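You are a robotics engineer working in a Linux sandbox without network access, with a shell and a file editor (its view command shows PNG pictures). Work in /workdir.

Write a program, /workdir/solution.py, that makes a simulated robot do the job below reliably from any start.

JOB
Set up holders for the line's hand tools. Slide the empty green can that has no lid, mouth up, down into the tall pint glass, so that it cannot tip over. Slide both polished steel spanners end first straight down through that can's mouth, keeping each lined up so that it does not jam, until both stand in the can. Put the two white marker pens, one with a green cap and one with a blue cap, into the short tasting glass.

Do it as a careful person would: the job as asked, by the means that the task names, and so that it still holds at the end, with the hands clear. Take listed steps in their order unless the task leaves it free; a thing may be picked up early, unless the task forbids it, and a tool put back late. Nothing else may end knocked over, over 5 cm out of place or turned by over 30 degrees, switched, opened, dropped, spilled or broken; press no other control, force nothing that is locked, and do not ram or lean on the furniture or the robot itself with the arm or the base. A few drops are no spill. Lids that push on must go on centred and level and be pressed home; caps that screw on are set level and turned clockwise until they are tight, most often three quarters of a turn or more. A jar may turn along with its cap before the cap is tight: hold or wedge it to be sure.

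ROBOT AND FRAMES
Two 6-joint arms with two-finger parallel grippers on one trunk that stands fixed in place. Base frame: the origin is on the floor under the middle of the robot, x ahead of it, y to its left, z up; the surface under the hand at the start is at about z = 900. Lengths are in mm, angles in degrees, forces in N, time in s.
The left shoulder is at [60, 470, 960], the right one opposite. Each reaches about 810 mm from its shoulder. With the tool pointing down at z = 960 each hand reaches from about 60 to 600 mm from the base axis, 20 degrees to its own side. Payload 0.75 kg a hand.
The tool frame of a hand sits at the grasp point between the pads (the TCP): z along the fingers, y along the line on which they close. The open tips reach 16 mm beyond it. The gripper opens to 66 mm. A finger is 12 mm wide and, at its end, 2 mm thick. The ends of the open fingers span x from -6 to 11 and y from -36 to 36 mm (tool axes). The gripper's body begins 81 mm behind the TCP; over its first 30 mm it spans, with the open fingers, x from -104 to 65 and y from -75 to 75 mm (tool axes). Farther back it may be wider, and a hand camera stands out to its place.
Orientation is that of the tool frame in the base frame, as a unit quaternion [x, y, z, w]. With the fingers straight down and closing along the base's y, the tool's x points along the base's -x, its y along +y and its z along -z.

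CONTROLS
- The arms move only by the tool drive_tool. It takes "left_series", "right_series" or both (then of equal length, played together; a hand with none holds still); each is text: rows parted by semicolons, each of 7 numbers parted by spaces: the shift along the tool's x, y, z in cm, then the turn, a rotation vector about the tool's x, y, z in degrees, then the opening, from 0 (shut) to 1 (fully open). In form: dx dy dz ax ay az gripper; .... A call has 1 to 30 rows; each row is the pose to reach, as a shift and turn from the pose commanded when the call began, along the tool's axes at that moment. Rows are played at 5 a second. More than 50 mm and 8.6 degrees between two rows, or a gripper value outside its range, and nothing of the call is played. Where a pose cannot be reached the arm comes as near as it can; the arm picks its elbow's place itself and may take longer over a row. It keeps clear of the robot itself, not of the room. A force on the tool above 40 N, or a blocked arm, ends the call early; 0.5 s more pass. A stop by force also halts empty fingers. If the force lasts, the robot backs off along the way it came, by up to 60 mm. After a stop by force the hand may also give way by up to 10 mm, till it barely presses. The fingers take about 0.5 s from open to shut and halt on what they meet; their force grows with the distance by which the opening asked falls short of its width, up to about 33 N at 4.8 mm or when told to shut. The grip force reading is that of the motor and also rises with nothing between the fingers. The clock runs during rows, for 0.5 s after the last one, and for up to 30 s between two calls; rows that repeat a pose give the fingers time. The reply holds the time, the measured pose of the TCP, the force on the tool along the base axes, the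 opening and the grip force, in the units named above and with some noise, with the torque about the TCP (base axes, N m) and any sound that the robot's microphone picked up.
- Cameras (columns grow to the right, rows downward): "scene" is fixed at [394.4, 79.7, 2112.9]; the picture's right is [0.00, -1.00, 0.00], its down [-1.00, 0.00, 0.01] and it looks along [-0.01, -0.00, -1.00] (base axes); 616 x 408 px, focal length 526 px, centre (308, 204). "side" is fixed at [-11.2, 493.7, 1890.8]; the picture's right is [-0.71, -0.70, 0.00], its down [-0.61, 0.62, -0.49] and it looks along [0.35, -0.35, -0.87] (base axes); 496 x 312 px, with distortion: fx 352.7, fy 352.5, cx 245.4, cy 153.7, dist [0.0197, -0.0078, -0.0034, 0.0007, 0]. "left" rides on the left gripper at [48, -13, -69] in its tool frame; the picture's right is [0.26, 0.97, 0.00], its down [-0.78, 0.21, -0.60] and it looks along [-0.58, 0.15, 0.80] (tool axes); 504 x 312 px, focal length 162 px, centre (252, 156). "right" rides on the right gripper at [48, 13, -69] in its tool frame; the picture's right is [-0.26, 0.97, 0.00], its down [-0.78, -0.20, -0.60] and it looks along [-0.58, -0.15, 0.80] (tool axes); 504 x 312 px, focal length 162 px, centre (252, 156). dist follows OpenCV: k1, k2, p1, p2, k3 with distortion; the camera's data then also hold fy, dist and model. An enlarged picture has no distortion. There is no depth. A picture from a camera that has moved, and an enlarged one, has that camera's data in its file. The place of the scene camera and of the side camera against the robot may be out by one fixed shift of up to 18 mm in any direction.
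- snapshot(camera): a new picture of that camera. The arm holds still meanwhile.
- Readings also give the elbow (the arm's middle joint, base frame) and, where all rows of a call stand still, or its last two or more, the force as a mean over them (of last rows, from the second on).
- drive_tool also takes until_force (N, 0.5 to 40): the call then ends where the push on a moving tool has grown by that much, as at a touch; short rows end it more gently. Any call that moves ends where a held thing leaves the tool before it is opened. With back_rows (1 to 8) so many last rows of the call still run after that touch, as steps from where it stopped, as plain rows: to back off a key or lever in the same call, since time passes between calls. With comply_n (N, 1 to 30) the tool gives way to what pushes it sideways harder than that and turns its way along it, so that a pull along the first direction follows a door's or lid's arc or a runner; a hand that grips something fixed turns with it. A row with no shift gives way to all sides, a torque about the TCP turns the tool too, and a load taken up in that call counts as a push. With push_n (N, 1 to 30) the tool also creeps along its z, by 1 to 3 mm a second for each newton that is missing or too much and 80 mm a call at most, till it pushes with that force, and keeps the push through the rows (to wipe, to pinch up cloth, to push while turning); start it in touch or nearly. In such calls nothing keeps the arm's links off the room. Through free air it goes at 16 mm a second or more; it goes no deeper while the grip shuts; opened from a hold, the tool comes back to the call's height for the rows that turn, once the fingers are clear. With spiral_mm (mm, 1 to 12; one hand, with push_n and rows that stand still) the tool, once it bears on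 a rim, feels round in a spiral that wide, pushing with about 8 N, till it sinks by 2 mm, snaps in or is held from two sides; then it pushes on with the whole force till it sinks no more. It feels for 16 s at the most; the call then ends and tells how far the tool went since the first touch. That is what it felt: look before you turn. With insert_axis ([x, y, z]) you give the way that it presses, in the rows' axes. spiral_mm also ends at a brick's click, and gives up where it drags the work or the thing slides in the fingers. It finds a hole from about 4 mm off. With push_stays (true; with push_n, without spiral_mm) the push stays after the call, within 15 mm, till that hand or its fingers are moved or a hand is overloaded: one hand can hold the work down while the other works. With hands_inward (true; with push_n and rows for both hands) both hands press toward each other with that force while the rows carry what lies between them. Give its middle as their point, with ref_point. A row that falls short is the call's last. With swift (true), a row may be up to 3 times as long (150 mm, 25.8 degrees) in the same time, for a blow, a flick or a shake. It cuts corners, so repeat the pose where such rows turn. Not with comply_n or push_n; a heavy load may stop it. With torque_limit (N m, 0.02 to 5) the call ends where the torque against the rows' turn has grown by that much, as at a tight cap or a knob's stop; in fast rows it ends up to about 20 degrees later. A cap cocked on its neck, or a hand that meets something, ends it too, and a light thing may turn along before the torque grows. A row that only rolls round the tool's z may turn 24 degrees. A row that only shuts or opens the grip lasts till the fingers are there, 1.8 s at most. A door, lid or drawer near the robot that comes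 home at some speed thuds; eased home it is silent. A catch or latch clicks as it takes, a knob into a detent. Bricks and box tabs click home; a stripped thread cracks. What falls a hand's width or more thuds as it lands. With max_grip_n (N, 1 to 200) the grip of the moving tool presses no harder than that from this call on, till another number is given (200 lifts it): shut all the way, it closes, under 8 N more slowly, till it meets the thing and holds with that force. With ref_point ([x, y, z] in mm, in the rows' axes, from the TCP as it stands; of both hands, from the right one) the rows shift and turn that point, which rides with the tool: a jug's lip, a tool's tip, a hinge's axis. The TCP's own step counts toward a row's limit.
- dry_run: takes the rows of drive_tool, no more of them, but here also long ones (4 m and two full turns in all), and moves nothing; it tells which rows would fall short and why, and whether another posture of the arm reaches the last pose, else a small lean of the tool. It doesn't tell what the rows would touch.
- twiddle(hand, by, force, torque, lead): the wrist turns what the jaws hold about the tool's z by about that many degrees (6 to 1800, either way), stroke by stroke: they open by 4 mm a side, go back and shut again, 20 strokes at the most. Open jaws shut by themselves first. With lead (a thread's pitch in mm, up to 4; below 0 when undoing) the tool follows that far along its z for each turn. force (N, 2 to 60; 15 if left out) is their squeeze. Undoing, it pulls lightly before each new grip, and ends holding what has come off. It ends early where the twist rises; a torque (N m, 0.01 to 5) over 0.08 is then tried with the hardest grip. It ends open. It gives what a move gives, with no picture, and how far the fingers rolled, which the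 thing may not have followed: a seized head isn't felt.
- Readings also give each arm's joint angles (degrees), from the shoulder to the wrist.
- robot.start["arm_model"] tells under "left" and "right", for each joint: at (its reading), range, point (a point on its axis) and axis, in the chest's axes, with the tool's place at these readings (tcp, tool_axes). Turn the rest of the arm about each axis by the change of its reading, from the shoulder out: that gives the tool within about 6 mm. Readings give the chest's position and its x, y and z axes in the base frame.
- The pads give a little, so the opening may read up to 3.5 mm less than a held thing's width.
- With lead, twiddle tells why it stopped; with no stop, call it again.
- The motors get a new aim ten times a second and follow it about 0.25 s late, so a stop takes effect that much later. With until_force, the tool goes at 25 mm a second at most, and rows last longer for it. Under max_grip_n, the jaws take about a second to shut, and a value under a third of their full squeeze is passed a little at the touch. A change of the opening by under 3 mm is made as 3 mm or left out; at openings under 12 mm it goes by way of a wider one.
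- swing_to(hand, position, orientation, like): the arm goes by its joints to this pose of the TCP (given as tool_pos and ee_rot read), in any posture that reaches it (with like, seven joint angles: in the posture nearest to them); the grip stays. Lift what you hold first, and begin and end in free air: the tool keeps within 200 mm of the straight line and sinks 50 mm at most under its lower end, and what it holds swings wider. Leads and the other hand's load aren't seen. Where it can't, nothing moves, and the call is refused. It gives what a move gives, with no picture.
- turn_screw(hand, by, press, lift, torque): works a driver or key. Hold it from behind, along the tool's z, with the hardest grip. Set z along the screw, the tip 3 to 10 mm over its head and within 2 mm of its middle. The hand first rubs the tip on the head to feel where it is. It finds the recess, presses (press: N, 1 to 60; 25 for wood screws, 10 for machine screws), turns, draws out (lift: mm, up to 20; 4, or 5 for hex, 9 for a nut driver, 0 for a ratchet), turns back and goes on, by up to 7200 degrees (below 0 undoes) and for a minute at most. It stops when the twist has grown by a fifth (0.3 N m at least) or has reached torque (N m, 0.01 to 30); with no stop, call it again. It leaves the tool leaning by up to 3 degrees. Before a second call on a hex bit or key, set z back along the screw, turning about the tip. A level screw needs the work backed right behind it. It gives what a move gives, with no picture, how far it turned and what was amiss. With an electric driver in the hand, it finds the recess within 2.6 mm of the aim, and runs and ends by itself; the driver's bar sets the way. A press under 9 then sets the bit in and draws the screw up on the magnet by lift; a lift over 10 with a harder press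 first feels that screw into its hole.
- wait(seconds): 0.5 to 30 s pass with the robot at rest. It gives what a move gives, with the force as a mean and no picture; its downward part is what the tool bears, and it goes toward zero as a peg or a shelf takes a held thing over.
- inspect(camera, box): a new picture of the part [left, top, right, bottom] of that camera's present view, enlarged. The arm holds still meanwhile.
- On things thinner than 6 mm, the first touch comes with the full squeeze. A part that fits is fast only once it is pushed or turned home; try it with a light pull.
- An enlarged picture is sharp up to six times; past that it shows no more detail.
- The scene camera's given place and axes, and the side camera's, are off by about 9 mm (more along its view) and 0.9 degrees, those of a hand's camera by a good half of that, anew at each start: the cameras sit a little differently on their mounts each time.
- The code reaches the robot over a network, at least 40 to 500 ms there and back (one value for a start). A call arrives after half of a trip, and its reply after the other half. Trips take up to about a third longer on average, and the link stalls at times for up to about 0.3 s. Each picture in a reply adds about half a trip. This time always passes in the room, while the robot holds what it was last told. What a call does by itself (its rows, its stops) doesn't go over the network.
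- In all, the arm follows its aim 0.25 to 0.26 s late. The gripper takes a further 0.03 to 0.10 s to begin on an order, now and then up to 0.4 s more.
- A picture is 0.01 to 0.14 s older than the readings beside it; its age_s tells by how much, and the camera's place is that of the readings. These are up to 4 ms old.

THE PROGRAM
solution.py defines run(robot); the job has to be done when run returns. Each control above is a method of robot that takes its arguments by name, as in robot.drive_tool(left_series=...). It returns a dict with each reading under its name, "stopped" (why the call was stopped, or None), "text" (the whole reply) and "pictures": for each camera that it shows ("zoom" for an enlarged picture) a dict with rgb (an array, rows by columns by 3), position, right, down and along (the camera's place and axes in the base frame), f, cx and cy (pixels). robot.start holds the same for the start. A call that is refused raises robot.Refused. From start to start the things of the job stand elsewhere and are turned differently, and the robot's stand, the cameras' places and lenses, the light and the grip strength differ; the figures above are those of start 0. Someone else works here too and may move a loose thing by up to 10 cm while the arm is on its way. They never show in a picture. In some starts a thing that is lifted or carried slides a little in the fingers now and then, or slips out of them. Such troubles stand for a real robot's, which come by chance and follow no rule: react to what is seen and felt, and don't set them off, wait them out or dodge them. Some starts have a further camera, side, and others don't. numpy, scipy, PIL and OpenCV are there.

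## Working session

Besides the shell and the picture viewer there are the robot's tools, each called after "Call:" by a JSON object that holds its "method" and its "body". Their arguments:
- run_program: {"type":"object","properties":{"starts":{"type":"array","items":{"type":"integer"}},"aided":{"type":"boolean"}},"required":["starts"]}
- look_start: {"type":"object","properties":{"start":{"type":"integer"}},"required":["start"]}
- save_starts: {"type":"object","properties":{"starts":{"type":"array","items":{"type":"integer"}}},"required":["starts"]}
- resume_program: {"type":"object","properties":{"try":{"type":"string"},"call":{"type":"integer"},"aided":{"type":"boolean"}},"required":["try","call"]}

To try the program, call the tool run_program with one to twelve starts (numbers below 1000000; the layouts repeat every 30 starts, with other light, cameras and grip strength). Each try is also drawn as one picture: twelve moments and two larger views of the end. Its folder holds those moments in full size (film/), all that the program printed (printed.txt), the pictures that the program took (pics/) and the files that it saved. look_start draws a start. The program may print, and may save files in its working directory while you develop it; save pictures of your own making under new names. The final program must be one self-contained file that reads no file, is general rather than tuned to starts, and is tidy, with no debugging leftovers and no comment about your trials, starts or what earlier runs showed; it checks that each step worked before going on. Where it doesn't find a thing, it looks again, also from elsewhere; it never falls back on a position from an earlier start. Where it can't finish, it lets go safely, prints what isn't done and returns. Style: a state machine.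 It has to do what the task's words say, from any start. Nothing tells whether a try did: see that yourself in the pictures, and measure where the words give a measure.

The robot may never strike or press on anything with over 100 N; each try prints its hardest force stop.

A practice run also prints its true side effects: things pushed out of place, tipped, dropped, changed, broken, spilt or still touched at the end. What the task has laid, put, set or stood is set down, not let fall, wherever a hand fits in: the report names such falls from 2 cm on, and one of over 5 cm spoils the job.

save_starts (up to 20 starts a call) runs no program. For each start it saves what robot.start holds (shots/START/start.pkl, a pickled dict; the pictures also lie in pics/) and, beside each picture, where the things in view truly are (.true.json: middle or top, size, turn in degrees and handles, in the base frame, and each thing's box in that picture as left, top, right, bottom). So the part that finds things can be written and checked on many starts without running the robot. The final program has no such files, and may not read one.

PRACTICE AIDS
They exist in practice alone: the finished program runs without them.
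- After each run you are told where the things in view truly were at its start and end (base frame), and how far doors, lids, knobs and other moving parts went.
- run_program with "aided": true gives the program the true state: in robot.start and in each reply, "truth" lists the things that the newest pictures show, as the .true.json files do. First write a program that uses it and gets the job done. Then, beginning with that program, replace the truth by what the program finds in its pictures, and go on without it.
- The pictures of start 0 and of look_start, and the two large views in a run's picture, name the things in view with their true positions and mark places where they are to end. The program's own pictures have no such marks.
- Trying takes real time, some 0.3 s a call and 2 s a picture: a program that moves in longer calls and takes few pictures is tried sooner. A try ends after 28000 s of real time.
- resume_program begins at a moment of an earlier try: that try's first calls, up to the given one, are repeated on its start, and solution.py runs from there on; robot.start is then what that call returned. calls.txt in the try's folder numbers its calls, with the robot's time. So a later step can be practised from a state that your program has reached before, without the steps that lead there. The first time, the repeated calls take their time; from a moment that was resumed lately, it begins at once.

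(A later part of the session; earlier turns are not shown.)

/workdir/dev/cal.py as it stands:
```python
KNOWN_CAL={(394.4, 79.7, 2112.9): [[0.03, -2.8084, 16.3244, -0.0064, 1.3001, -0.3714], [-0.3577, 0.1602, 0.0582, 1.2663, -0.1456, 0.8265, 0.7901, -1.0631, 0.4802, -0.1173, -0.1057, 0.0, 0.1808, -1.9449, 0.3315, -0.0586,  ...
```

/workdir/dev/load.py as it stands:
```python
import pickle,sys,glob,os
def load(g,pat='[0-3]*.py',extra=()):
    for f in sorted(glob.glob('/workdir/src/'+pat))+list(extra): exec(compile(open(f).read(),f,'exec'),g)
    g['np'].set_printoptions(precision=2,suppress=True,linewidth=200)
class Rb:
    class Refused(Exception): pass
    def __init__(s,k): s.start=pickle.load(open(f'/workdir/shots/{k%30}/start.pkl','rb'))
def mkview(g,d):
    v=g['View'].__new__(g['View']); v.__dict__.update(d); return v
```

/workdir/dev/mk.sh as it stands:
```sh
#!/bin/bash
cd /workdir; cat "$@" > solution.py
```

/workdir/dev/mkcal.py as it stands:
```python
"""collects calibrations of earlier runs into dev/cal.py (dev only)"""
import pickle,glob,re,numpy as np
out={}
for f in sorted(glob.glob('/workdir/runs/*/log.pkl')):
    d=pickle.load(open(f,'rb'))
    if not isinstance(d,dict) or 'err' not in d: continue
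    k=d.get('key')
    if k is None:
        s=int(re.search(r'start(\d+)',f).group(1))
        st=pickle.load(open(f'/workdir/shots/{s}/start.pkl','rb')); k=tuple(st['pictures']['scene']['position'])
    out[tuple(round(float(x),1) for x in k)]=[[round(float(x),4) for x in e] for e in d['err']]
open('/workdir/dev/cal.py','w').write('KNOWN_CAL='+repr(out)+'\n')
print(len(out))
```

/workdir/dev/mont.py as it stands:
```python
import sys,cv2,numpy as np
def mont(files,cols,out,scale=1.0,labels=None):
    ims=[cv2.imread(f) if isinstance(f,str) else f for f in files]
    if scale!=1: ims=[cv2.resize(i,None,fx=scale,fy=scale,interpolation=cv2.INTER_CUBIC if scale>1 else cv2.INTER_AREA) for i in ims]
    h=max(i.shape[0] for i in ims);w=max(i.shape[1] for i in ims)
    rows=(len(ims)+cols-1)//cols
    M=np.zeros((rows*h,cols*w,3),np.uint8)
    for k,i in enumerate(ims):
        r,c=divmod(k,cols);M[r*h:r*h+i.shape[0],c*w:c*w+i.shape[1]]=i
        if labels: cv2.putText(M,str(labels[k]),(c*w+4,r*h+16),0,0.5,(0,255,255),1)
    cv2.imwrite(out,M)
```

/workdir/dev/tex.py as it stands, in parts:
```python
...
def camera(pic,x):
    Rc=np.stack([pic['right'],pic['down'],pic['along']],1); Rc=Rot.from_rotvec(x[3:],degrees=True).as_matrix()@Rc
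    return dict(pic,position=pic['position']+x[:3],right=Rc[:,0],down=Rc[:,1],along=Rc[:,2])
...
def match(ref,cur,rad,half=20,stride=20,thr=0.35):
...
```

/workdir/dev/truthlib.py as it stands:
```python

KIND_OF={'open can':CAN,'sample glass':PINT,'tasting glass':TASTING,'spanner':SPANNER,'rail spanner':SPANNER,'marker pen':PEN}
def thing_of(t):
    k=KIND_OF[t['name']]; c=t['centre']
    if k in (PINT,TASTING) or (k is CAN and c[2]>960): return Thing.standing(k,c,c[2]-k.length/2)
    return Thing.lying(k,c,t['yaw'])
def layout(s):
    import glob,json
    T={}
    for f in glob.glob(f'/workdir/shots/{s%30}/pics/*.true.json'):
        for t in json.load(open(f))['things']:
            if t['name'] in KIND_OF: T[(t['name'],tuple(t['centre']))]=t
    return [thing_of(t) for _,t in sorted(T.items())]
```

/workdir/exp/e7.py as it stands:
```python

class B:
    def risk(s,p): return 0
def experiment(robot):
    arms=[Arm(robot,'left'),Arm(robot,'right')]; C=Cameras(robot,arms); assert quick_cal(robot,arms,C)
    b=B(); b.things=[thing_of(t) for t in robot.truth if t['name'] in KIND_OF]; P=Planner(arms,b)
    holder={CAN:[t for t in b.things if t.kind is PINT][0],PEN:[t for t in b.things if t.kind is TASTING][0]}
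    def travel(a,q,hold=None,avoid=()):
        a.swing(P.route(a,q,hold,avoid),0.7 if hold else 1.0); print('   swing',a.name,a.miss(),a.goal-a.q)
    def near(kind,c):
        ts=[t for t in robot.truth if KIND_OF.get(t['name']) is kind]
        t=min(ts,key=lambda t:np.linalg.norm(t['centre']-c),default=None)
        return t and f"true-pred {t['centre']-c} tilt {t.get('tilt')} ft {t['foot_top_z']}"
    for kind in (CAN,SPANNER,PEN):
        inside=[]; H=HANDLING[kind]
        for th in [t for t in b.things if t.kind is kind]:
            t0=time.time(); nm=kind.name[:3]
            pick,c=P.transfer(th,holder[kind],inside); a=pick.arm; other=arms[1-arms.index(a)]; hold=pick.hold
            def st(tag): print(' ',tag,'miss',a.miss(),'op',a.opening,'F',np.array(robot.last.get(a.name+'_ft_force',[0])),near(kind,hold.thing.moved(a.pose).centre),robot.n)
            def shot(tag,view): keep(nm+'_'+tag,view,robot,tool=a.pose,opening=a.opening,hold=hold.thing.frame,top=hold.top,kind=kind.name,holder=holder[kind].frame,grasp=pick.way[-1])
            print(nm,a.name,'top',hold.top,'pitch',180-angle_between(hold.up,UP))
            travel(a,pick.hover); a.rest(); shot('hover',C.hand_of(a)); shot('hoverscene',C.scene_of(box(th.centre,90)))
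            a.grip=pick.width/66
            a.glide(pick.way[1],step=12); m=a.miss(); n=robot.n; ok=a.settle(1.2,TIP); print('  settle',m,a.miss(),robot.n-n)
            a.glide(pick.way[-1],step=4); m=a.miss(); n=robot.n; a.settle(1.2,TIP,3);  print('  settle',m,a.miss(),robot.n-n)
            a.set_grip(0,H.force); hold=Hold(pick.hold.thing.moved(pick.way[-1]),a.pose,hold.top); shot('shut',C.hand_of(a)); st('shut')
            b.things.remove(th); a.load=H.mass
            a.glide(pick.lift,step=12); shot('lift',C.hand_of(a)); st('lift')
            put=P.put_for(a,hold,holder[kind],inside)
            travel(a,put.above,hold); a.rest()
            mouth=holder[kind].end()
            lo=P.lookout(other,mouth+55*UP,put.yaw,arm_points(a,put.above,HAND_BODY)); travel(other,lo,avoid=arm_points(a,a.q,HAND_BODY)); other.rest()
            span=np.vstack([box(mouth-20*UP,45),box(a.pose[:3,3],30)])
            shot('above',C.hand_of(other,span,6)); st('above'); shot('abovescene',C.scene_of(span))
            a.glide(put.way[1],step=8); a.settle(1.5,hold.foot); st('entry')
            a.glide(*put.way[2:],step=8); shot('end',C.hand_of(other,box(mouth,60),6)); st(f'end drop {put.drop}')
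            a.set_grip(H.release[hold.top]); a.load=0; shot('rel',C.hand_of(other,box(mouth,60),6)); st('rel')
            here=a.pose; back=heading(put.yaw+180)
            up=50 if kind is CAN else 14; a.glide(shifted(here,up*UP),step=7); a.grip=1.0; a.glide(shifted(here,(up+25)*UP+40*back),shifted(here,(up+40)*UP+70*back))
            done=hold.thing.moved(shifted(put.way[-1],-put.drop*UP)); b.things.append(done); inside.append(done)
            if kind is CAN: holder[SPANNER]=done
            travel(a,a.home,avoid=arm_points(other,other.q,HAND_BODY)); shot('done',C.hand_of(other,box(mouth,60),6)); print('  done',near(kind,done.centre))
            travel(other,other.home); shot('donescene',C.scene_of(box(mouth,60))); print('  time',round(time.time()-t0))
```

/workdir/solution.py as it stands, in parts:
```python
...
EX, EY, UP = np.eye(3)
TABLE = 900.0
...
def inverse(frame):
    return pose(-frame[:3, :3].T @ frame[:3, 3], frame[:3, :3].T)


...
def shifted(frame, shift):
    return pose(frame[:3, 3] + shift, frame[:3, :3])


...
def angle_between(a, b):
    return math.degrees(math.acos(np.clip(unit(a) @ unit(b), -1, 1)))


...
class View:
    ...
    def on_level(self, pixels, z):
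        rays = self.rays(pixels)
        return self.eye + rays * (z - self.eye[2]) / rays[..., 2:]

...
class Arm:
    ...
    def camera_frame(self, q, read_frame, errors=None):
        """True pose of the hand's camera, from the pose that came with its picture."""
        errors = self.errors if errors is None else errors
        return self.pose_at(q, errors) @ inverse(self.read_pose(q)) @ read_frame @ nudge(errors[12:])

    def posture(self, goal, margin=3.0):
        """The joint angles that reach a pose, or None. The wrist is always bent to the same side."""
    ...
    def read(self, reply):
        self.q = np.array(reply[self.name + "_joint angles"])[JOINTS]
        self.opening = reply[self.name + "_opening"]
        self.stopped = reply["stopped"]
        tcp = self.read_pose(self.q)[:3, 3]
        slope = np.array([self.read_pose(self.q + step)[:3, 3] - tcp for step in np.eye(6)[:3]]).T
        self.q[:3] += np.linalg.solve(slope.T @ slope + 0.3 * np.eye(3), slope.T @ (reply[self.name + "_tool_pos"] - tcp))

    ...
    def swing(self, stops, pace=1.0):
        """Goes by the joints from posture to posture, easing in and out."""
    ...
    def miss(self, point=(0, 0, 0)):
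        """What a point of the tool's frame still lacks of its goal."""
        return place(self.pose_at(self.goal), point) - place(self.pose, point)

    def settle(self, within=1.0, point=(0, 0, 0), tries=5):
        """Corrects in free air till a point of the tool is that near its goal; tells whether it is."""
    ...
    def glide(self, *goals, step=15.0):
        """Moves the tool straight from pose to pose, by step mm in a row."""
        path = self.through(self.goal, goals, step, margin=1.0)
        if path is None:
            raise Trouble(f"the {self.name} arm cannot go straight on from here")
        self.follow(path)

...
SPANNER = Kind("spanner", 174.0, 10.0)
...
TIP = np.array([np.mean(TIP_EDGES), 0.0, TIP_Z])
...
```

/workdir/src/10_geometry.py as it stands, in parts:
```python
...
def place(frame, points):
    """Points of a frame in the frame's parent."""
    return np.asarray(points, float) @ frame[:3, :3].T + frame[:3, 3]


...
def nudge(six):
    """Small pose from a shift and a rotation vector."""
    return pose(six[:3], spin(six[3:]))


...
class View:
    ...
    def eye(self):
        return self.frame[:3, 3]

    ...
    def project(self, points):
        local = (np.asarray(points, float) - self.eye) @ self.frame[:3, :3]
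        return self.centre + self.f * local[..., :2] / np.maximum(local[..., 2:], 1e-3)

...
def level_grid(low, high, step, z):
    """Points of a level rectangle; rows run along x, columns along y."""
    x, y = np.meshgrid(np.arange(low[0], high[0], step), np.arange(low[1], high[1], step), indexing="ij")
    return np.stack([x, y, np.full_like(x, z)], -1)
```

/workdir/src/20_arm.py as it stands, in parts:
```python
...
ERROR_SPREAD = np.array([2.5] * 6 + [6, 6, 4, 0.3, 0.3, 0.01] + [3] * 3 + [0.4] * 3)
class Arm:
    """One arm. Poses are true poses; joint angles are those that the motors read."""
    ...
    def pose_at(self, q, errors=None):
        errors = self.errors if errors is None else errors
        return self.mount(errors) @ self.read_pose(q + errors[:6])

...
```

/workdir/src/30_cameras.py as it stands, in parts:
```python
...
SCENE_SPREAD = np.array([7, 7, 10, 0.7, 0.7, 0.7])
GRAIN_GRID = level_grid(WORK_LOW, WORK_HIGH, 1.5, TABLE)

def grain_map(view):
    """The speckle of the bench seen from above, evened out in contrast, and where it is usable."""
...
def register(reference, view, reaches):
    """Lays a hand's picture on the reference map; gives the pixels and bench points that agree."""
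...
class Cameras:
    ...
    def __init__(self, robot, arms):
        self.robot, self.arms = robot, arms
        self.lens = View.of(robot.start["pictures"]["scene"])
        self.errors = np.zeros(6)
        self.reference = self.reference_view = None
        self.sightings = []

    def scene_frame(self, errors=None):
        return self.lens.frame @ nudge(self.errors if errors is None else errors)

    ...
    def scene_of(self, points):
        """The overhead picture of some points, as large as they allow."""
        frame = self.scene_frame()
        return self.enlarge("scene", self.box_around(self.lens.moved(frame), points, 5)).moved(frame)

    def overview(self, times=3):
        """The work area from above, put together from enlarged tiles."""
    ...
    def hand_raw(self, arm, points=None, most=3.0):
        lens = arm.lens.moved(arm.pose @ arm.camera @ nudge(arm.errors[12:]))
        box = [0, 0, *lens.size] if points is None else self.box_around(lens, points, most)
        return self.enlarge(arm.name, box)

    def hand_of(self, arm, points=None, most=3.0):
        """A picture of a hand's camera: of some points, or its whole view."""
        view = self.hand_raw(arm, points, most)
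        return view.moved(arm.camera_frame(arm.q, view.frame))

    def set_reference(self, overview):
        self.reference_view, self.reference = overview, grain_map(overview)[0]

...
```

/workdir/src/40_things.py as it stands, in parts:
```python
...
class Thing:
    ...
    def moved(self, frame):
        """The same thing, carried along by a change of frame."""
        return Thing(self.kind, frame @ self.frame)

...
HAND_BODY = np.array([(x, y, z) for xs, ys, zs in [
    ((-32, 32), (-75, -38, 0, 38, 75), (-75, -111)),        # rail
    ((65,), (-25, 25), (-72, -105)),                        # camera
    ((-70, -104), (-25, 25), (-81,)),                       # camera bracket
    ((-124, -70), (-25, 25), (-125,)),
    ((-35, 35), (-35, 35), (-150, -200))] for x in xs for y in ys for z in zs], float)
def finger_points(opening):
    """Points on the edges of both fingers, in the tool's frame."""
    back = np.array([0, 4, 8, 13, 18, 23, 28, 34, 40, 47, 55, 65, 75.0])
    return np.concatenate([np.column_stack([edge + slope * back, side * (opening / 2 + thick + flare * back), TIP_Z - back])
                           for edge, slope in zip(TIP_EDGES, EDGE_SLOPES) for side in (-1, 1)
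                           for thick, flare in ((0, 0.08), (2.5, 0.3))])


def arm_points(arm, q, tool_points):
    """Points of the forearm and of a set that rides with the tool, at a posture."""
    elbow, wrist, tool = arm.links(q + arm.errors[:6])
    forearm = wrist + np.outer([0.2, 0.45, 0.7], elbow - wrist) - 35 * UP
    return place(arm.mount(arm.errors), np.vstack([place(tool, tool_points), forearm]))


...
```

```bash
cd /workdir && cat > /tmp/t.py <<'E'
import sys; sys.path.insert(0,'/workdir/dev')
from load import *
load(globals(),pat='[0-46]*.py',extra=['/workdir/dev/truthlib.py'])
r=Rb(0); a=Arm(r,'left'); b=Arm(r,'right'); print(a.signs,b.signs)
pts=level_grid((330,-330),(700,440),55.0,900.).reshape(-1,3)
def obs(q,e):
    v=a.lens.moved(a.pose_at(q,e)@a.camera@nudge(e[12:])); return v
def seen(q):
    v=obs(q,np.zeros(18)); px=v.project(pts); loc=(pts-v.eye)@v.frame[:3,:3]
    d=np.linalg.norm(pts-v.eye,axis=1)
    fing=(px[:,1]>170)&(np.abs(px[:,0]-252)<130)
    return (loc[:,2]>50)&np.all((px>10)&(px<v.size-10),axis=1)&(d<430)&~fing
def info(q):
    m=seen(q); P=pts[m]; f=lambda e: obs(q,e).project(P).ravel()
    J=np.array([(f(d)-f(-d))/0.02 for d in np.eye(18)*0.01]).T
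    K=J[:,12:]; N=np.eye(len(J))*0.6**2+K@np.diag([.3]*3+[.06]*3)**2@K.T
    return J.T@np.linalg.solve(N,J)
use=[(np.array(q,float),p) for q,p in [([22,18,58,52,22,-50],(160,0,15)),([32,18,58,-53,22,51],(160,0,15)),([41,19,90,116,23,-121],(0,0,-15)),([34,10,102,0,70,-8],(0,0,15)),([26,20,88,0,72,111],(0,0,15)),([55,30,70,0,80,-100],(0,0,15))]]
U=[np.array([(place(a.pose_at(q,d),p)-place(a.pose_at(q,-d),p))/0.02 for d in np.eye(18)*0.01]).T for q,p in use]
def score(I):
    C=np.linalg.inv(I+np.diag(1/ERROR_SPREAD**2)); return np.array([np.sqrt(np.trace(u@C@u.T)) for u in U])
old=[[33,-10,87,0,97,8],[45,-8,88,0,80,-75],[65,9,68,-12,81,99],[42,30,37,0,69,-150],[20,6,73,10,78,-25],[36,6,77,22,71,-51],[24,0,77,0,103,129]]
print('old',score(sum(info(np.array(q,float)) for q in old)),[seen(np.array(q,float)).sum() for q in old])
rng=np.random.default_rng(0); C=[]
H=np.vstack([HAND_BODY,finger_points(66)[::4]])
while len(C)<600:
    q=np.round(rng.uniform([10,-20,30,-70,25,-150],[62,35,100,70,110,150])/5)*5
    p=arm_points(a,q,H)
    if p[:,2].min()<1105 or p[:,1].min()<-60 or p[:,0].max()>660 or seen(q).sum()<45: continue
    C.append((q,info(q)))
S=[int(i) for i in rng.choice(len(C),7)]
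for it in range(3):
    for k in range(len(S)):
        rest=sum(C[i][1] for j,i in enumerate(S) if j!=k)
        S[k]=min(range(len(C)),key=lambda i:(score(rest+C[i][1])**2).sum())
    print(score(sum(C[i][1] for i in S)))
for i in sorted(S,key=lambda i:C[i][0][5]): print(C[i][0],seen(C[i][0]).sum(),obs(C[i][0],np.zeros(18)).eye)
E
python /tmp/t.py
```

```text
[-1.  1.  1. -1.  1. -1.] [1. 1. 1. 1. 1. 1.]
old [1.72 1.71 1.69 1.16 1.12 1.02] [np.int64(31), np.int64(24), np.int64(28), np.int64(36), np.int64(29), np.int64(25), np.int64(14)]
[1.4  1.36 0.81 0.69 0.69 0.71]
[1.4  1.35 0.8  0.69 0.69 0.71]
[1.4  1.35 0.8  0.69 0.69 0.71]
[  60.   15.   65.  -10.   60. -145.] 46 [ 375.85   32.49 1214.86]
[  50.   30.   40.  -40.  110. -140.] 48 [ 465.23  167.84 1216.12]
[  60.   20.   60.  -50.  105. -130.] 45 [ 396.57  145.95 1222.24]
[ 35.  10.  65.  -5. 100.  10.] 47 [ 355.2   250.23 1187.8 ]
[30. 25. 45. 25. 95. 30.] 45 [ 410.35  169.15 1199.83]
[ 30.  -0.  85.  35.  70. 135.] 46 [ 408.83  174.76 1219.58]
[ 30.  15.  65.  35.  75. 145.] 46 [ 473.64  140.76 1217.67]
```

```bash
cd /workdir && df -h /workdir | tail -1 && du -sh runs && python - <<'E'
p='src/30_cameras.py'; s=open(p).read()
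a=s.index("    def set_reference"); 
s=s[:a]+'''    def glimpse(self, arm):
        """A whole picture of a hand's camera, with what it takes to place it once the arm is calibrated."""
        return arm, arm.q, self.hand_raw(arm)

    def calibrate(self, overview, glimpses):
        """Fits the errors of joints and camera mounts, so that the hands see the bench as the overview does.

        Gives the glimpses that agree with the fit."""
        reference = grain_map(overview)[0]
        spread = np.concatenate([SCENE_SPREAD] + [ERROR_SPREAD] * len(self.arms))
        x = np.concatenate([self.errors] + [arm.errors for arm in self.arms])

        def frame(x, glimpse):
            arm, q, raw = glimpse
            return arm.camera_frame(q, raw.frame, x[6:].reshape(len(self.arms), -1)[self.arms.index(arm)])

        def misfits(x):
            scene = overview.moved(self.scene_frame(x[:6]))
            return [glimpse[2].moved(frame(x, glimpse)).project(scene.on_level(overhead, TABLE)) - pixels
                    for glimpse, pixels, overhead in matches]

        for reaches in ((36, 7, 3), (14, 4)):
            matches = []
            for glimpse in glimpses:
                guess = overview.frame @ inverse(self.scene_frame(x[:6])) @ frame(x, glimpse)
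                pixels, points = register(reference, glimpse[2].moved(guess), reaches)
                if len(points):
                    matches.append((glimpse, pixels, overview.project(points)))
            if not matches:
                return []
            x = least_squares(lambda x: np.append(np.concatenate(misfits(x)), x / spread), x,
                              x_scale=spread, loss="soft_l1", f_scale=0.7, max_nfev=15).x
        self.errors = x[:6]
        for arm, errors in zip(self.arms, x[6:].reshape(len(self.arms), -1)):
            arm.errors = errors
        return [match[0] for match, misfit in zip(matches, misfits(x)) if np.median(np.linalg.norm(misfit, axis=1)) < 1.2]


'''
s=s.replace('''        self.reference = self.reference_view = None
        self.sightings = []
''','')
s=s.replace("GRAIN_GRID = level_grid","""SURVEY_POSTURES = np.array([[35, 10, 65, -5, 100, 10], [30, 25, 45, 25, 95, 30], [30, 15, 65, 35, 75, 145],
                            [30, 0, 85, 35, 70, 135], [45, -8, 88, 0, 80, -75], [60, 15, 65, -10, 60, -145],
                            [60, 20, 60, -50, 105, -130], [50, 30, 40, -40, 110, -140]], float)
GRAIN_GRID = level_grid""")
open(p,'w').write(s)
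E
cat > dev/harness.py <<'E'

import pickle,time
np.set_printoptions(precision=1,suppress=True,linewidth=200)
class Spy:
    def __init__(s,robot):
        s.r=robot; s.start=robot.start; s.Refused=robot.Refused; s.truth=robot.start.get('truth'); s.last=robot.start; s.n=0
    def __getattr__(s,name):
        def call(**k):
            r=getattr(s.r,name)(**k); s.n+=1
            if r.get('truth'): s.truth=r['truth']
            s.last=r
            return r
        return call
def start_key(robot): return tuple(round(float(x),1) for x in robot.start['pictures']['scene']['position'])
def quick_cal(robot,arms,C):
    e=KNOWN_CAL.get(start_key(robot))
    if e is None: return False
    C.errors=np.array(e[0])
    for a,x in zip(arms,e[1:]):
        a.errors=np.array(x)
    return True
SHOTS=[]; MORE={}
def keep(label,view,robot,**more):
    d=dict(view.__dict__); d['rgb']=cv2.imencode('.png',view.rgb)[1]
    SHOTS.append(dict(label=label,view=d,truth=robot.truth,**more))
def dump(): pickle.dump(dict(shots=SHOTS,**MORE),open('log.pkl','wb'))
def true_of(robot,name): return [t for t in robot.truth if t['name']==name]
def go(a,p):
    a.swing([a.posture(p)])
def box(p,r): return np.array(p)+r*np.array(list(itertools.product((-1,1),repeat=3)))
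def full_cal(robot,arms,C):
    ov=C.overview(); G=[]; t0=time.time()
    for a in arms:
        for q in SURVEY_POSTURES:
            a.swing([q]); a.rest(); G.append(C.glimpse(a))
        a.swing([a.home])
    t1=time.time(); good=C.calibrate(ov,G)
    print('cal',''.join('+' if any(g is x for x in good) else '-' for g in G),round(t1-t0),round(time.time()-t1))
    MORE.update(err=[C.errors]+[a.errors for a in arms],key=start_key(robot))
    keep('overview',ov.moved(C.scene_frame()),robot,truth0=robot.start['truth'])
    for a,q,raw in G: keep('cal_'+a.name,raw.moved(a.camera_frame(q,raw.frame)),robot,q=q,raw=raw.frame)
def run(robot):
    try: experiment(Spy(robot))
    finally: dump()
E
cat > dev/load.py <<'E'
import pickle,sys,glob,os,re
def load(g,pat='[0-3]*.py',extra=()):
    for f in sorted(glob.glob('/workdir/src/'+pat))+list(extra): exec(compile(open(f).read(),f,'exec'),g)
    g['np'].set_printoptions(precision=2,suppress=True,linewidth=200)
class Rb:
    class Refused(Exception): pass
    def __init__(s,k): s.start=pickle.load(open(f'/workdir/shots/{k%30}/start.pkl','rb'))
def mkview(g,d):
    v=g['View'].__new__(g['View']); v.__dict__.update(d)
    if v.rgb.ndim<3: v.rgb=g['cv2'].imdecode(v.rgb,1)
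    return v
def logs(pat):
    for f in sorted(glob.glob(f'/workdir/runs/{pat}/log.pkl')):
        yield f.split('/')[-2],pickle.load(open(f,'rb'))
E
cat > dev/show.py <<'E'
import sys,re,cv2; sys.path.insert(0,'/workdir/dev')
from mont import mont
from load import logs
# show.py RUNGLOB label-regex cols scale [first last]
ims=[];lab=[]
for n,d in logs(sys.argv[1]):
    for i,s in enumerate(d['shots']):
        if re.fullmatch(sys.argv[2],s['label']): ims.append(s['view']['rgb']); lab.append(f"{n.split('start')[1]}:{i} {s['label']}")
if len(sys.argv)>5: k=slice(int(sys.argv[5]),int(sys.argv[6])); ims=ims[k]; lab=lab[k]
mont([cv2.imdecode(i,1)[...,::-1] for i in ims],int(sys.argv[3]),'/workdir/view/a.png',float(sys.argv[4]),lab); print(len(ims))
E
python - <<'E'
s=open('/workdir/exp/e7.py').read()
s=s.replace("assert quick_cal(robot,arms,C)\n","quick_cal(robot,arms,C) or full_cal(robot,arms,C)\n    C.scene_of(box([500,50,950],600))\n")
s=s.replace("; print('   swing',a.name,a.miss(),a.goal-a.q)","")
s=s.replace("; print('  settle',m,a.miss(),robot.n-n)","").replace(";  print('  settle',m,a.miss(),robot.n-n)","")
s=s.replace("a.settle(1.2,TIP,3)","kind is SPANNER or a.settle(1.2,TIP,3)")
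s=s.replace("a.settle(1.5,hold.foot); st('entry')","a.settle(1.5,hold.foot); shot('entry',C.hand_of(other,span,6)); shot('entryscene',C.scene_of(span)); shot('entryown',C.hand_of(a)); st('entry')")
s=s.replace("a.glide(*put.way[2:],step=8);","a.glide(shifted(put.way[1],-22*UP),step=4); shot('in',C.hand_of(other,span,6)); st('in'); assert abs(a.miss()[2])<9\n            a.glide(*put.way[2:],step=8);")
s=s.replace("shot('done',C.hand_of(other,box(mouth,60),6))","shot('done',C.hand_of(other,box(mouth-30*UP,100),6))")
s=s.replace("""def st(tag): print(' ',tag,'miss',a.miss(),'op',a.opening,'F',np.array(robot.last.get(a.name+'_ft_force',[0])),near(kind,hold.thing.moved(a.pose).centre),robot.n)""",
"""def st(tag): LOG.append(f"  {tag} miss {a.miss()} op {a.opening} F {np.array(robot.last.get(a.name+'_ft_force',[0]))} {near(kind,hold.thing.moved(a.pose).centre)} {robot.n}")""")
s=s.replace("print(nm,a.name,'top',hold.top,'pitch',180-angle_between(hold.up,UP))","LOG.append(f'{nm} {a.name} top {hold.top} pitch {180-angle_between(hold.up,UP):.0f}')")
s=s.replace("print('  done',near(kind,done.centre))","LOG.append(f'  done {near(kind,done.centre)}')").replace("; print('  time',round(time.time()-t0))","")
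s=s.replace("class B:","LOG=[]; MORE['log']=LOG\nclass B:")
s=s.replace("top=hold.top,","top=hold.top,arm=a.name,thing=th.frame,inside=[t.frame for t in inside],tools=[x.pose for x in arms],qs=[x.q for x in arms],")
open('/workdir/exp/e7.py','w').write(s)
E
dev/mk.sh src/[0-46]*.py dev/cal.py dev/harness.py dev/truthlib.py exp/e7.py; python -c "import ast;ast.parse(open('/workdir/solution.py').read())"
```

```text
/dev/vda        252G  1.9G   80G   3% /
408M	runs
```

Call:
{"method": "run_program", "body": {"starts": [1,3,8], "aided": true}}

```text
start 1: the program ran to its end; ended at 454 s after 263 calls; force stops 0; side effects: none; picture: runs/019_start1/film.png
truly, at the start (base frame, mm): open can middle [379.0, 41.0, 977.0], turned 103.0 degrees; sample glass middle [568.0, 277.0, 975.0], turned -150.0 degrees; spanner middle [431.0, 221.0, 904.0], turned -59.0 degrees; rail spanner middle [314.0, 332.0, 904.0], turned -90.0 degrees; marker pen middle [484.0, -275.0, 909.0], turned 103.0 degrees; tasting glass middle [606.0, -60.0, 946.0], turned 50.0 degrees; marker pen middle [366.0, -91.0, 909.0], turned -78.0 degrees; can tab middle [535.0, -619.0, 1054.0], turned to -0.0 degrees (shut 0.0, open 85.0); pilsner can middle [524.0, -620.0, 978.0], turned -85.0 degrees; green start button middle [600.0, -443.0, 967.0], slid to -0.0 (shut 0.0, open 5.0); red stop button middle [600.0, -517.0, 967.0], slid to -0.0 (shut 0.0, open 5.0); can tab middle [608.0, -652.0, 1099.0], turned to -0.0 degrees (shut 0.0, open 85.0); dark ale can middle [612.0, -661.0, 1023.0], turned 28.0 degrees; dark ale can middle [524.0, -740.0, 978.0], turned -50.0 degrees; emergency stop middle [665.0, -524.0, 985.0], slid to 0.0 (shut 0.0, open 7.0); speed dial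 middle [663.0, -446.0, 971.0], turned to 0.0 degrees (shut -60.0, open 60.0)
truly, at the end (base frame, mm): open can middle [571.0, 281.0, 1024.0], turned 159.0 degrees; sample glass middle [568.0, 279.0, 975.0], turned -150.0 degrees; spanner middle [577.0, 274.0, 1036.0], turned 114.0 degrees; rail spanner middle [558.0, 285.0, 1037.0], turned 62.0 degrees; marker pen middle [618.0, -76.0, 977.0], turned 118.0 degrees; tasting glass middle [606.0, -60.0, 946.0], turned 50.0 degrees; marker pen middle [594.0, -42.0, 980.0], turned -5.0 degrees; can tab middle [535.0, -619.0, 1054.0], turned to -0.0 degrees (shut 0.0, open 85.0); pilsner can middle [524.0, -620.0, 978.0], turned -85.0 degrees; green start button middle [600.0, -443.0, 967.0], slid to -0.0 (shut 0.0, open 5.0); red stop button middle [600.0, -517.0, 967.0], slid to -0.0 (shut 0.0, open 5.0); dark ale can middle [612.0, -661.0, 1023.0], turned 28.0 degrees; dark ale can middle [524.0, -740.0, 978.0], turned -50.0 degrees; emergency stop middle [665.0, -524.0, 985.0], slid to 0.0 (shut 0.0, open 7.0); speed dial middle [663.0, -446.0, 971.0], turned to 0.0 degrees (shut -60.0, open 60.0); dark ale can middle [612.0, -728.0, 1023.0], turned -3.0 degrees
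truly, parts that move: can tab turns from 0 (shut) to 85 (open) degrees: -0 at the start, -0 to -0 on the way, -0 at the end; green start button slides from 0 (shut) to 5 (open) mm: -0 at the start, -0 to -0 on the way, -0 at the end; red stop button slides from 0 (shut) to 5 (open) mm: -0 at the start, -0 to -0 on the way, -0 at the end; can tab turns from 0 (shut) to 85 (open) degrees: -0 at the start, -0 to -0 on the way, -0 at the end; emergency stop slides from 0 (shut) to 7 (open) mm: 0 at the start, 0 to 0 on the way, 0 at the end; speed dial turns from -60 (shut) to 60 (open) degrees: 0 at the start, 0 to 0 on the way, 0 at the end; can tab turns from 0 (shut) to 85 (open) degrees: -0 at the start, -0 to -0 on the way, -0 at the end
cal ++++++++++++++++ 78 7

start 3: the program ran to its end; ended at 483 s after 261 calls; force stops 0; side effects: none; picture: runs/019_start3/film.png
truly, at the start (base frame, mm): open can middle [469.0, 39.0, 977.0], turned -84.0 degrees; sample glass middle [634.0, 240.0, 975.0], turned 101.0 degrees; spanner middle [487.0, 190.0, 904.0], turned -150.0 degrees; rail spanner middle [308.0, 245.0, 904.0], turned 73.0 degrees; marker pen middle [359.0, -304.0, 909.0], turned 56.0 degrees; tasting glass middle [632.0, -98.0, 946.0], turned -24.0 degrees; marker pen middle [312.0, -154.0, 909.0], turned 144.0 degrees; can tab middle [535.0, -619.0, 1054.0], turned to -0.0 degrees (shut 0.0, open 85.0); pilsner can middle [524.0, -620.0, 978.0], turned -85.0 degrees; green start button middle [600.0, -443.0, 967.0], slid to -0.0 (shut 0.0, open 5.0); red stop button middle [600.0, -517.0, 967.0], slid to -0.0 (shut 0.0, open 5.0); dark ale can middle [612.0, -661.0, 1023.0], turned 28.0 degrees; dark ale can middle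 [524.0, -740.0, 978.0], turned -50.0 degrees; emergency stop middle [665.0, -524.0, 985.0], slid to 0.0 (shut 0.0, open 7.0); speed dial middle [663.0, -446.0, 971.0], turned to 0.0 degrees (shut -60.0, open 60.0); batch card middle [600.0, -310.0, 901.0], turned 0.0 degrees
truly, at the end (base frame, mm): open can middle [632.0, 241.0, 1024.0], turned -57.0 degrees; sample glass middle [634.0, 240.0, 975.0], turned 101.0 degrees; spanner middle [637.0, 237.0, 1037.0], turned -109.0 degrees; rail spanner middle [327.0, 178.0, 904.0], turned 73.0 degrees; marker pen middle [625.0, -119.0, 977.0], turned 91.0 degrees; tasting glass middle [631.0, -97.0, 946.0], turned -24.0 degrees; marker pen middle [618.0, -79.0, 979.0], turned 20.0 degrees; can tab middle [535.0, -619.0, 1054.0], turned to -0.0 degrees (shut 0.0, open 85.0); pilsner can middle [524.0, -620.0, 978.0], turned -85.0 degrees; green start button middle [600.0, -443.0, 967.0], slid to -0.0 (shut 0.0, open 5.0); red stop button middle [600.0, -517.0, 967.0], slid to -0.0 (shut 0.0, open 5.0); dark ale can middle [612.0, -661.0, 1023.0], turned 28.0 degrees; dark ale can middle [524.0, -740.0, 978.0], turned -50.0 degrees; emergency stop middle [665.0, -524.0, 985.0], slid to 0.0 (shut 0.0, open 7.0); speed dial middle [663.0, -446.0, 971.0], turned to 0.0 degrees (shut -60.0, open 60.0); dark ale can middle [612.0, -728.0, 1023.0], turned -3.0 degrees
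truly, parts that move: can tab turns from 0 (shut) to 85 (open) degrees: -0 at the start, -0 to -0 on the way, -0 at the end; green start button slides from 0 (shut) to 5 (open) mm: -0 at the start, -0 to -0 on the way, -0 at the end; red stop button slides from 0 (shut) to 5 (open) mm: -0 at the start, -0 to -0 on the way, -0 at the end; emergency stop slides from 0 (shut) to 7 (open) mm: 0 at the start, 0 to 0 on the way, 0 at the end; speed dial turns from -60 (shut) to 60 (open) degrees: 0 at the start, 0 to 0 on the way, 0 at the end
cal ++++++++++++++++ 83 9

start 8: the program ran to its end; ended at 510 s after 277 calls; force stops 0; side effects: none; picture: runs/019_start8/film.png
truly, at the start (base frame, mm): open can middle [574.0, -15.0, 977.0], turned -97.0 degrees; sample glass middle [680.0, 195.0, 975.0], turned -117.0 degrees; spanner middle [546.0, 85.0, 904.0], turned 17.0 degrees; rail spanner middle [447.0, 212.0, 904.0], turned 143.0 degrees; marker pen middle [582.0, -209.0, 909.0], turned -83.0 degrees; tasting glass middle [732.0, -170.0, 946.0], turned -81.0 degrees; marker pen middle [485.0, -235.0, 909.0], turned 140.0 degrees; pilsner can middle [624.0, -720.0, 978.0], turned -85.0 degrees; green start button middle [700.0, -543.0, 967.0], slid to -0.0 (shut 0.0, open 5.0)
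truly, at the end (base frame, mm): open can middle [678.0, 194.0, 1024.0], turned -74.0 degrees; sample glass middle [680.0, 195.0, 975.0], turned -117.0 degrees; spanner middle [672.0, 188.0, 1036.0], turned 42.0 degrees; rail spanner middle [662.0, 197.0, 1037.0], turned 55.0 degrees; marker pen middle [556.0, -304.0, 908.0], turned -85.0 degrees; tasting glass middle [732.0, -170.0, 946.0], turned -81.0 degrees; marker pen middle [719.0, -154.0, 979.0], turned 32.0 degrees; pilsner can middle [624.0, -720.0, 978.0], turned -85.0 degrees
truly, parts that move: green start button slides from 0 (shut) to 5 (open) mm: -0 at the start, -0 to -0 on the way, -0 at the end; speed dial turns from -60 (shut) to 60 (open) degrees: 0 at the start, 0 to 0 on the way, 0 at the end; red stop button slides from 0 (shut) to 5 (open) mm: -0 at the start, -0 to -0 on the way, -0 at the end; emergency stop slides from 0 (shut) to 7 (open) mm: 0 at the start, 0 to 0 on the way, 0 at the end
cal ++++++++++++++++ 83 9
```

View /workdir/runs/019_start1/film.png

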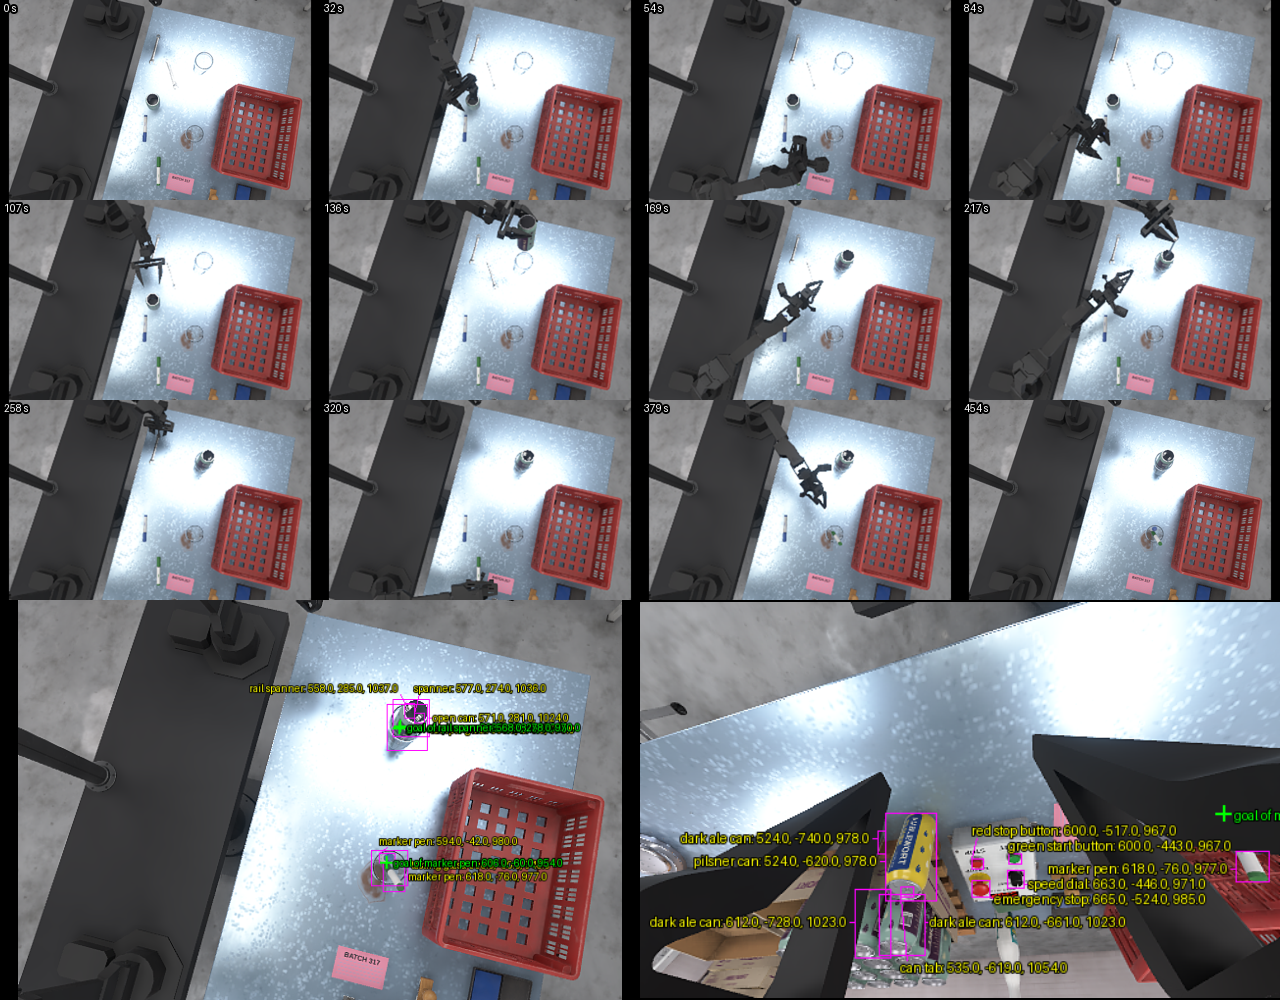

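```bash
cd /workdir && python dev/mkcal.py && python - <<'E'
import sys; sys.path.insert(0,'dev')
from load import *
for n,d in logs('019_start[18]'):
    print(n); print('\n'.join(d['log']))
E
```

```text
5
019_start1
can left top 1 pitch 82
  shut miss [ 0.  -0.2 -0.2] op 58.8 F [0] true-pred [3. 1. 1.] tilt 1 ft [900.0, 1055.0] 76
  lift miss [ 1.3 -0.1 -1. ] op 58.8 F [0] true-pred [3.  1.2 0.3] tilt 1 ft [965.0, 1121.0] 78
  above miss [ 2.  -0.1 -4.7] op 58.8 F [0] true-pred [4.5 3.5 3.4] tilt 1 ft [1089.0, 1245.0] 84
  entry miss [ 0.6  0.8 -1.1] op 58.8 F [0] true-pred [3.6 3.4 0.9] tilt 0 ft [1060.0, 1215.0] 90
  in miss [ 0.7  0.3 -5.9] op 58.8 F [0] true-pred [4.  4.4 1.3] tilt 1 ft [1042.0, 1199.0] 92
  end drop 0 miss [ 1.1  0.9 -6.2] op 58.8 F [0] true-pred [2.5 4.1 2. ] tilt 1 ft [954.0, 1110.0] 94
  rel miss [ 1.1  1.3 -6.6] op 65.8 F [0] true-pred [ 3.3  5.3 -7.3] tilt 3 ft [944.0, 1103.0] 96
  done true-pred [3. 4. 0.] tilt 3 ft [945.0, 1103.0]
spa left top -1 pitch 90
  shut miss [-2.4  0.6 -2.1] op 18.2 F [0] true-pred [ 3.   1.  -0.5] tilt 1 ft [898.0, 909.0] 112
  lift miss [-1.9 -0.3 -3.2] op 18.2 F [0] true-pred [ 3.2  1.1 -0.9] tilt 0 ft [965.0, 975.0] 114
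  above miss [ 2.4 -1.1 -3.1] op 18.2 F [0] true-pred [ 1.4  4.5 -0. ] tilt 91 ft [1136.0, 1310.0] 120
  entry miss [ 0.6  1.5 -0.2] op 18.2 F [0] true-pred [ 1.3  4.3 -3.3] tilt 91 ft [1106.0, 1280.0] 129
  in miss [1.  1.  2.6] op 18.2 F [0] true-pred [ 2.3  4.9 -3.4] tilt 90 ft [1081.0, 1255.0] 131
  end drop 0 miss [ 0.9 -0.7 -1.5] op 18.2 F [0] true-pred [ 1.5  5.2 -3. ] tilt 85 ft [951.0, 1126.0] 133
  rel miss [2.  1.  0.1] op 33.1 F [0] true-pred [ 4.3  2.9 -3.4] tilt 83 ft [949.0, 1124.0] 135
  done true-pred [ 2.4  1.9 -3.5] tilt 83 ft [949.0, 1124.0]
spa left top -1 pitch 90
  shut miss [ 0.5  0.4 -2.4] op 18.2 F [0] true-pred [ 1.   0.  -0.5] tilt 1 ft [898.0, 909.0] 153
  lift miss [-1.6 -0.5 -2.2] op 18.2 F [0] true-pred [ 0.9  0.1 -1.2] tilt 1 ft [962.0, 974.0] 155
  above miss [ 2.8  0.4 -4.7] op 18.2 F [0] true-pred [ 1.2  4.1 -1.8] tilt 92 ft [1151.0, 1324.0] 161
  entry miss [-0.2 -0.4 -0.2] op 18.2 F [0] true-pred [ 1.2  4.5 -3.3] tilt 91 ft [1106.0, 1280.0] 170
  in miss [ 0.5  1.5 -2.4] op 18.2 F [0] true-pred [ 1.4  4.2 -3.5] tilt 91 ft [1086.0, 1260.0] 172
  end drop 0 miss [-0.8 -0.9 -2.8] op 18.2 F [0] true-pred [ 1.6  4.9 -2.9] tilt 92 ft [954.0, 1128.0] 174
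  rel miss [-0.8 -0.9 -2.7] op 33.1 F [0] true-pred [ 2.5 -1.2 -6.8] tilt 89 ft [950.0, 1124.0] 176
  done true-pred [ 3.  -0.4 -4. ] tilt 89 ft [950.0, 1124.0]
pen right top -1 pitch 90
  shut miss [-0.6 -0.6 -0.6] op 15.9 F [0] true-pred [9. 1. 0.] tilt 4 ft [899.0, 919.0] 196
  lift miss [ 0.6  0.7 -1.3] op 15.9 F [0] true-pred [8.5 1.3 0.3] tilt 4 ft [965.0, 984.0] 198
  above miss [ 2.5 -0.9 -8.7] op 15.9 F [0] true-pred [1.  7.3 5.7] tilt 91 ft [1038.0, 1173.0] 204
  entry miss [ 1.1  0.  -1.3] op 15.9 F [0] true-pred [1.  7.3 4.2] tilt 90 ft [1005.0, 1140.0] 211
  in miss [-0.2  0.6 -3.4] op 15.9 F [0] true-pred [0.6 6.8 4.1] tilt 90 ft [985.0, 1121.0] 213
  end drop 0 miss [ 0.2 -0.6 -7.2] op 15.9 F [0] true-pred [2.6 6.3 4.6] tilt 89 ft [925.0, 1060.0] 215
  rel miss [-0.6 -0.3 -7.5] op 31.9 F [0] true-pred [ 4.7  3.5 -8.6] tilt 90 ft [911.0, 1047.0] 217
  done true-pred [ 1.8 -7.1 -3.2] tilt 103 ft [910.0, 1044.0]
pen right top 1 pitch 90
  shut miss [-0.5 -0.3 -1. ] op 17.7 F [0] true-pred [4. 2. 1.] tilt 9 ft [899.0, 921.0] 235
  lift miss [-0.6 -1.  -2.6] op 17.7 F [0] true-pred [3.8 2.3 1.4] tilt 9 ft [965.0, 988.0] 237
  above miss [ 2.8 -0.2 -9.6] op 17.7 F [0] true-pred [1.8 4.5 3. ] tilt 92 ft [1080.0, 1216.0] 243
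  entry miss [ 0.1 -0.   0.6] op 17.6 F [0] true-pred [1.9 5.1 2.1] tilt 91 ft [1001.0, 1136.0] 251
  in miss [ 0.4 -0.2 -1.9] op 17.6 F [0] true-pred [2.1 4.7 2.6] tilt 91 ft [982.0, 1117.0] 253
  end drop 0 miss [ 0.2 -1.2 -1.2] op 17.6 F [0] true-pred [1.1 4.9 1.3] tilt 92 ft [917.0, 1054.0] 255
  rel miss [ 0.4 -1.3 -1. ] op 31.6 F [0] true-pred [ 5.3  2.6 -3.5] tilt 90 ft [912.0, 1047.0] 257
  done true-pred [ 5.   3.2 -2.4] tilt 90 ft [912.0, 1047.0]
019_start8
can left top 1 pitch 90
  shut miss [0.1 1.2 1.9] op 58.2 F [0] true-pred [-1. -0.  0.] tilt 0 ft [900.0, 1055.0] 76
  lift miss [1.1 0.9 0.1] op 58.2 F [0] true-pred [-1.4 -0.4  0.2] tilt 0 ft [966.0, 1121.0] 78
  above miss [  3.2  -1.4 -11.6] op 58.2 F [0] true-pred [-0.6 -0.5  1.6] tilt 1 ft [1094.0, 1250.0] 83
  entry miss [0.5 0.5 0.6] op 58.2 F [0] true-pred [-0.5 -1.1  1.5] tilt 0 ft [1059.0, 1213.0] 92
  in miss [ 0.4  0.6 -2.3] op 58.2 F [0] true-pred [-0.8 -0.6  0.7] tilt 0 ft [1038.0, 1193.0] 94
  end drop 0 miss [ 0.5  0.8 -2.9] op 58.2 F [0] true-pred [-0.7 -0.4  0.1] tilt 0 ft [950.0, 1105.0] 96
  rel miss [ 0.3  0.7 -3.1] op 65.9 F [0] true-pred [-1.  -0.5 -3. ] tilt 1 ft [946.0, 1102.0] 98
  done true-pred [-1. -1.  0.] tilt 1 ft [946.0, 1102.0]
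spa left top -1 pitch 74
  shut miss [-1.9  0.3 -3. ] op 17.9 F [0] true-pred [ 0.   2.  -0.5] tilt 1 ft [899.0, 909.0] 117
  lift miss [1.  0.8 3.8] op 17.9 F [0] true-pred [-0.5  2.1 -0.9] tilt 1 ft [955.0, 968.0] 119
  above miss [  6.4   1.3 -11.3] op 17.9 F [0] true-pred [ 0.   4.2 -1. ] tilt 97 ft [1145.0, 1318.0] 125
  entry miss [ 0.9 -0.1 -0.3] op 17.9 F [0] true-pred [-0.5  3.6  0.2] tilt 95 ft [1110.0, 1284.0] 135
  in miss [ 1.   0.7 -1.5] op 17.9 F [0] true-pred [-0.8  3.3 -0.1] tilt 95 ft [1089.0, 1263.0] 137
  end drop 0 miss [ 0.5  0.6 -5.1] op 17.9 F [0] true-pred [-0.5  3.4 -0.6] tilt 85 ft [958.0, 1132.0] 139
  rel miss [ 0.5  0.5 -4.7] op 33.0 F [0] true-pred [ 0.6 -2.8 -8.2] tilt 83 ft [950.0, 1125.0] 141
  done true-pred [ 0.7 -3.3 -3.5] tilt 83 ft [950.0, 1125.0]
spa left top -1 pitch 98
  shut miss [-0.6  1.6 -2.3] op 17.9 F [0] true-pred [ 0.   0.  -0.5] tilt 1 ft [898.0, 909.0] 158
  lift miss [-0.5  0.2 -0.1] op 17.9 F [0] true-pred [ 0.4 -0.3 -1.1] tilt 0 ft [963.0, 972.0] 160
  above miss [ 5.4 -1.7 -9.1] op 17.9 F [0] true-pred [-1.7  1.2  4.8] tilt 91 ft [1162.0, 1336.0] 166
  entry miss [0.7 0.  0.3] op 17.9 F [0] true-pred [-0.7  0.5  3.3] tilt 91 ft [1112.0, 1286.0] 176
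  in miss [ 1.1  0.8 -1.3] op 17.9 F [0] true-pred [-1.7  0.6  3.7] tilt 91 ft [1092.0, 1266.0] 178
  end drop 0 miss [ 1.9 -0.9 -4. ] op 17.9 F [0] true-pred [-0.9  0.4  3.9] tilt 92 ft [962.0, 1136.0] 180
  rel miss [ 1.8 -1.6 -5.3] op 33.0 F [0] true-pred [-2.2 -3.9 -9.5] tilt 90 ft [949.0, 1125.0] 182
  done true-pred [-3.8 -4.3 -4. ] tilt 89 ft [949.0, 1125.0]
pen right top 1 pitch 82
  shut miss [-1.6  0.6  0.2] op 0.0 F [0] true-pred [-26. -95.  -1.] tilt 54 ft [894.0, 922.0] 203
  lift miss [-1.2 -0.1 -7.4] op 0.0 F [0] true-pred [-26.  -95.8 -73.9] tilt 54 ft [894.0, 922.0] 205
  above miss [  2.9   1.  -17.3] op 0.0 F [0] true-pred [-172.7 -135.6 -201.1] tilt 54 ft [894.0, 922.0] 211
  entry miss [-0.1  0.3 -0.7] op 0.0 F [0] true-pred [-174.4 -135.9 -160.2] tilt 54 ft [894.0, 922.0] 221
  in miss [-0.1 -0.2  0.4] op 0.0 F [0] true-pred [-174.  -136.4 -137. ] tilt 54 ft [894.0, 922.0] 223
  end drop 0 miss [-1.9  0.9 -4.3] op 0.0 F [0] true-pred [-185.9 -123.   -76.8] tilt 54 ft [894.0, 922.0] 225
  rel miss [-1.8  0.9 -3.8] op 32.0 F [0] true-pred [-185.8 -122.8  -76.2] tilt 54 ft [894.0, 922.0] 227
  done true-pred [-183.9 -123.1  -72.2] tilt 54 ft [894.0, 922.0]
pen right top -1 pitch 98
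  shut miss [ 0.2  0.5 -2.8] op 15.7 F [0] true-pred [1. 2. 1.] tilt 1 ft [900.0, 919.0] 247
  lift miss [ 0.1  0.5 -3.3] op 15.7 F [0] true-pred [0.8 1.8 0.4] tilt 1 ft [966.0, 984.0] 249
  above miss [  2.3   0.2 -14.6] op 15.7 F [0] true-pred [-2.6  3.4  1. ] tilt 91 ft [1083.0, 1218.0] 255
  entry miss [-0.4 -0.3  0.8] op 15.7 F [0] true-pred [-1.4  2.   0.4] tilt 90 ft [999.0, 1135.0] 265
  in miss [-0.5  0.9 -0.5] op 15.7 F [0] true-pred [-2.3  3.   0. ] tilt 90 ft [979.0, 1114.0] 267
  end drop 0 miss [-0.1 -0.2 -0.5] op 15.7 F [0] true-pred [-1.7  1.8  0.1] tilt 90 ft [915.0, 1052.0] 269
  rel miss [-0.5  0.7 -0.6] op 31.7 F [0] true-pred [-0.2 -1.5 -3. ] tilt 90 ft [912.0, 1047.0] 271
  done true-pred [ 0.3 -2.2 -3.4] tilt 90 ft [912.0, 1047.0]
```

```bash
cd /workdir
python dev/show.py 019_start1 '(can|spa|pen)_(hover|hoverscene|lift|above|abovescene|entryown)' 6 0.5
```

```text
30
```

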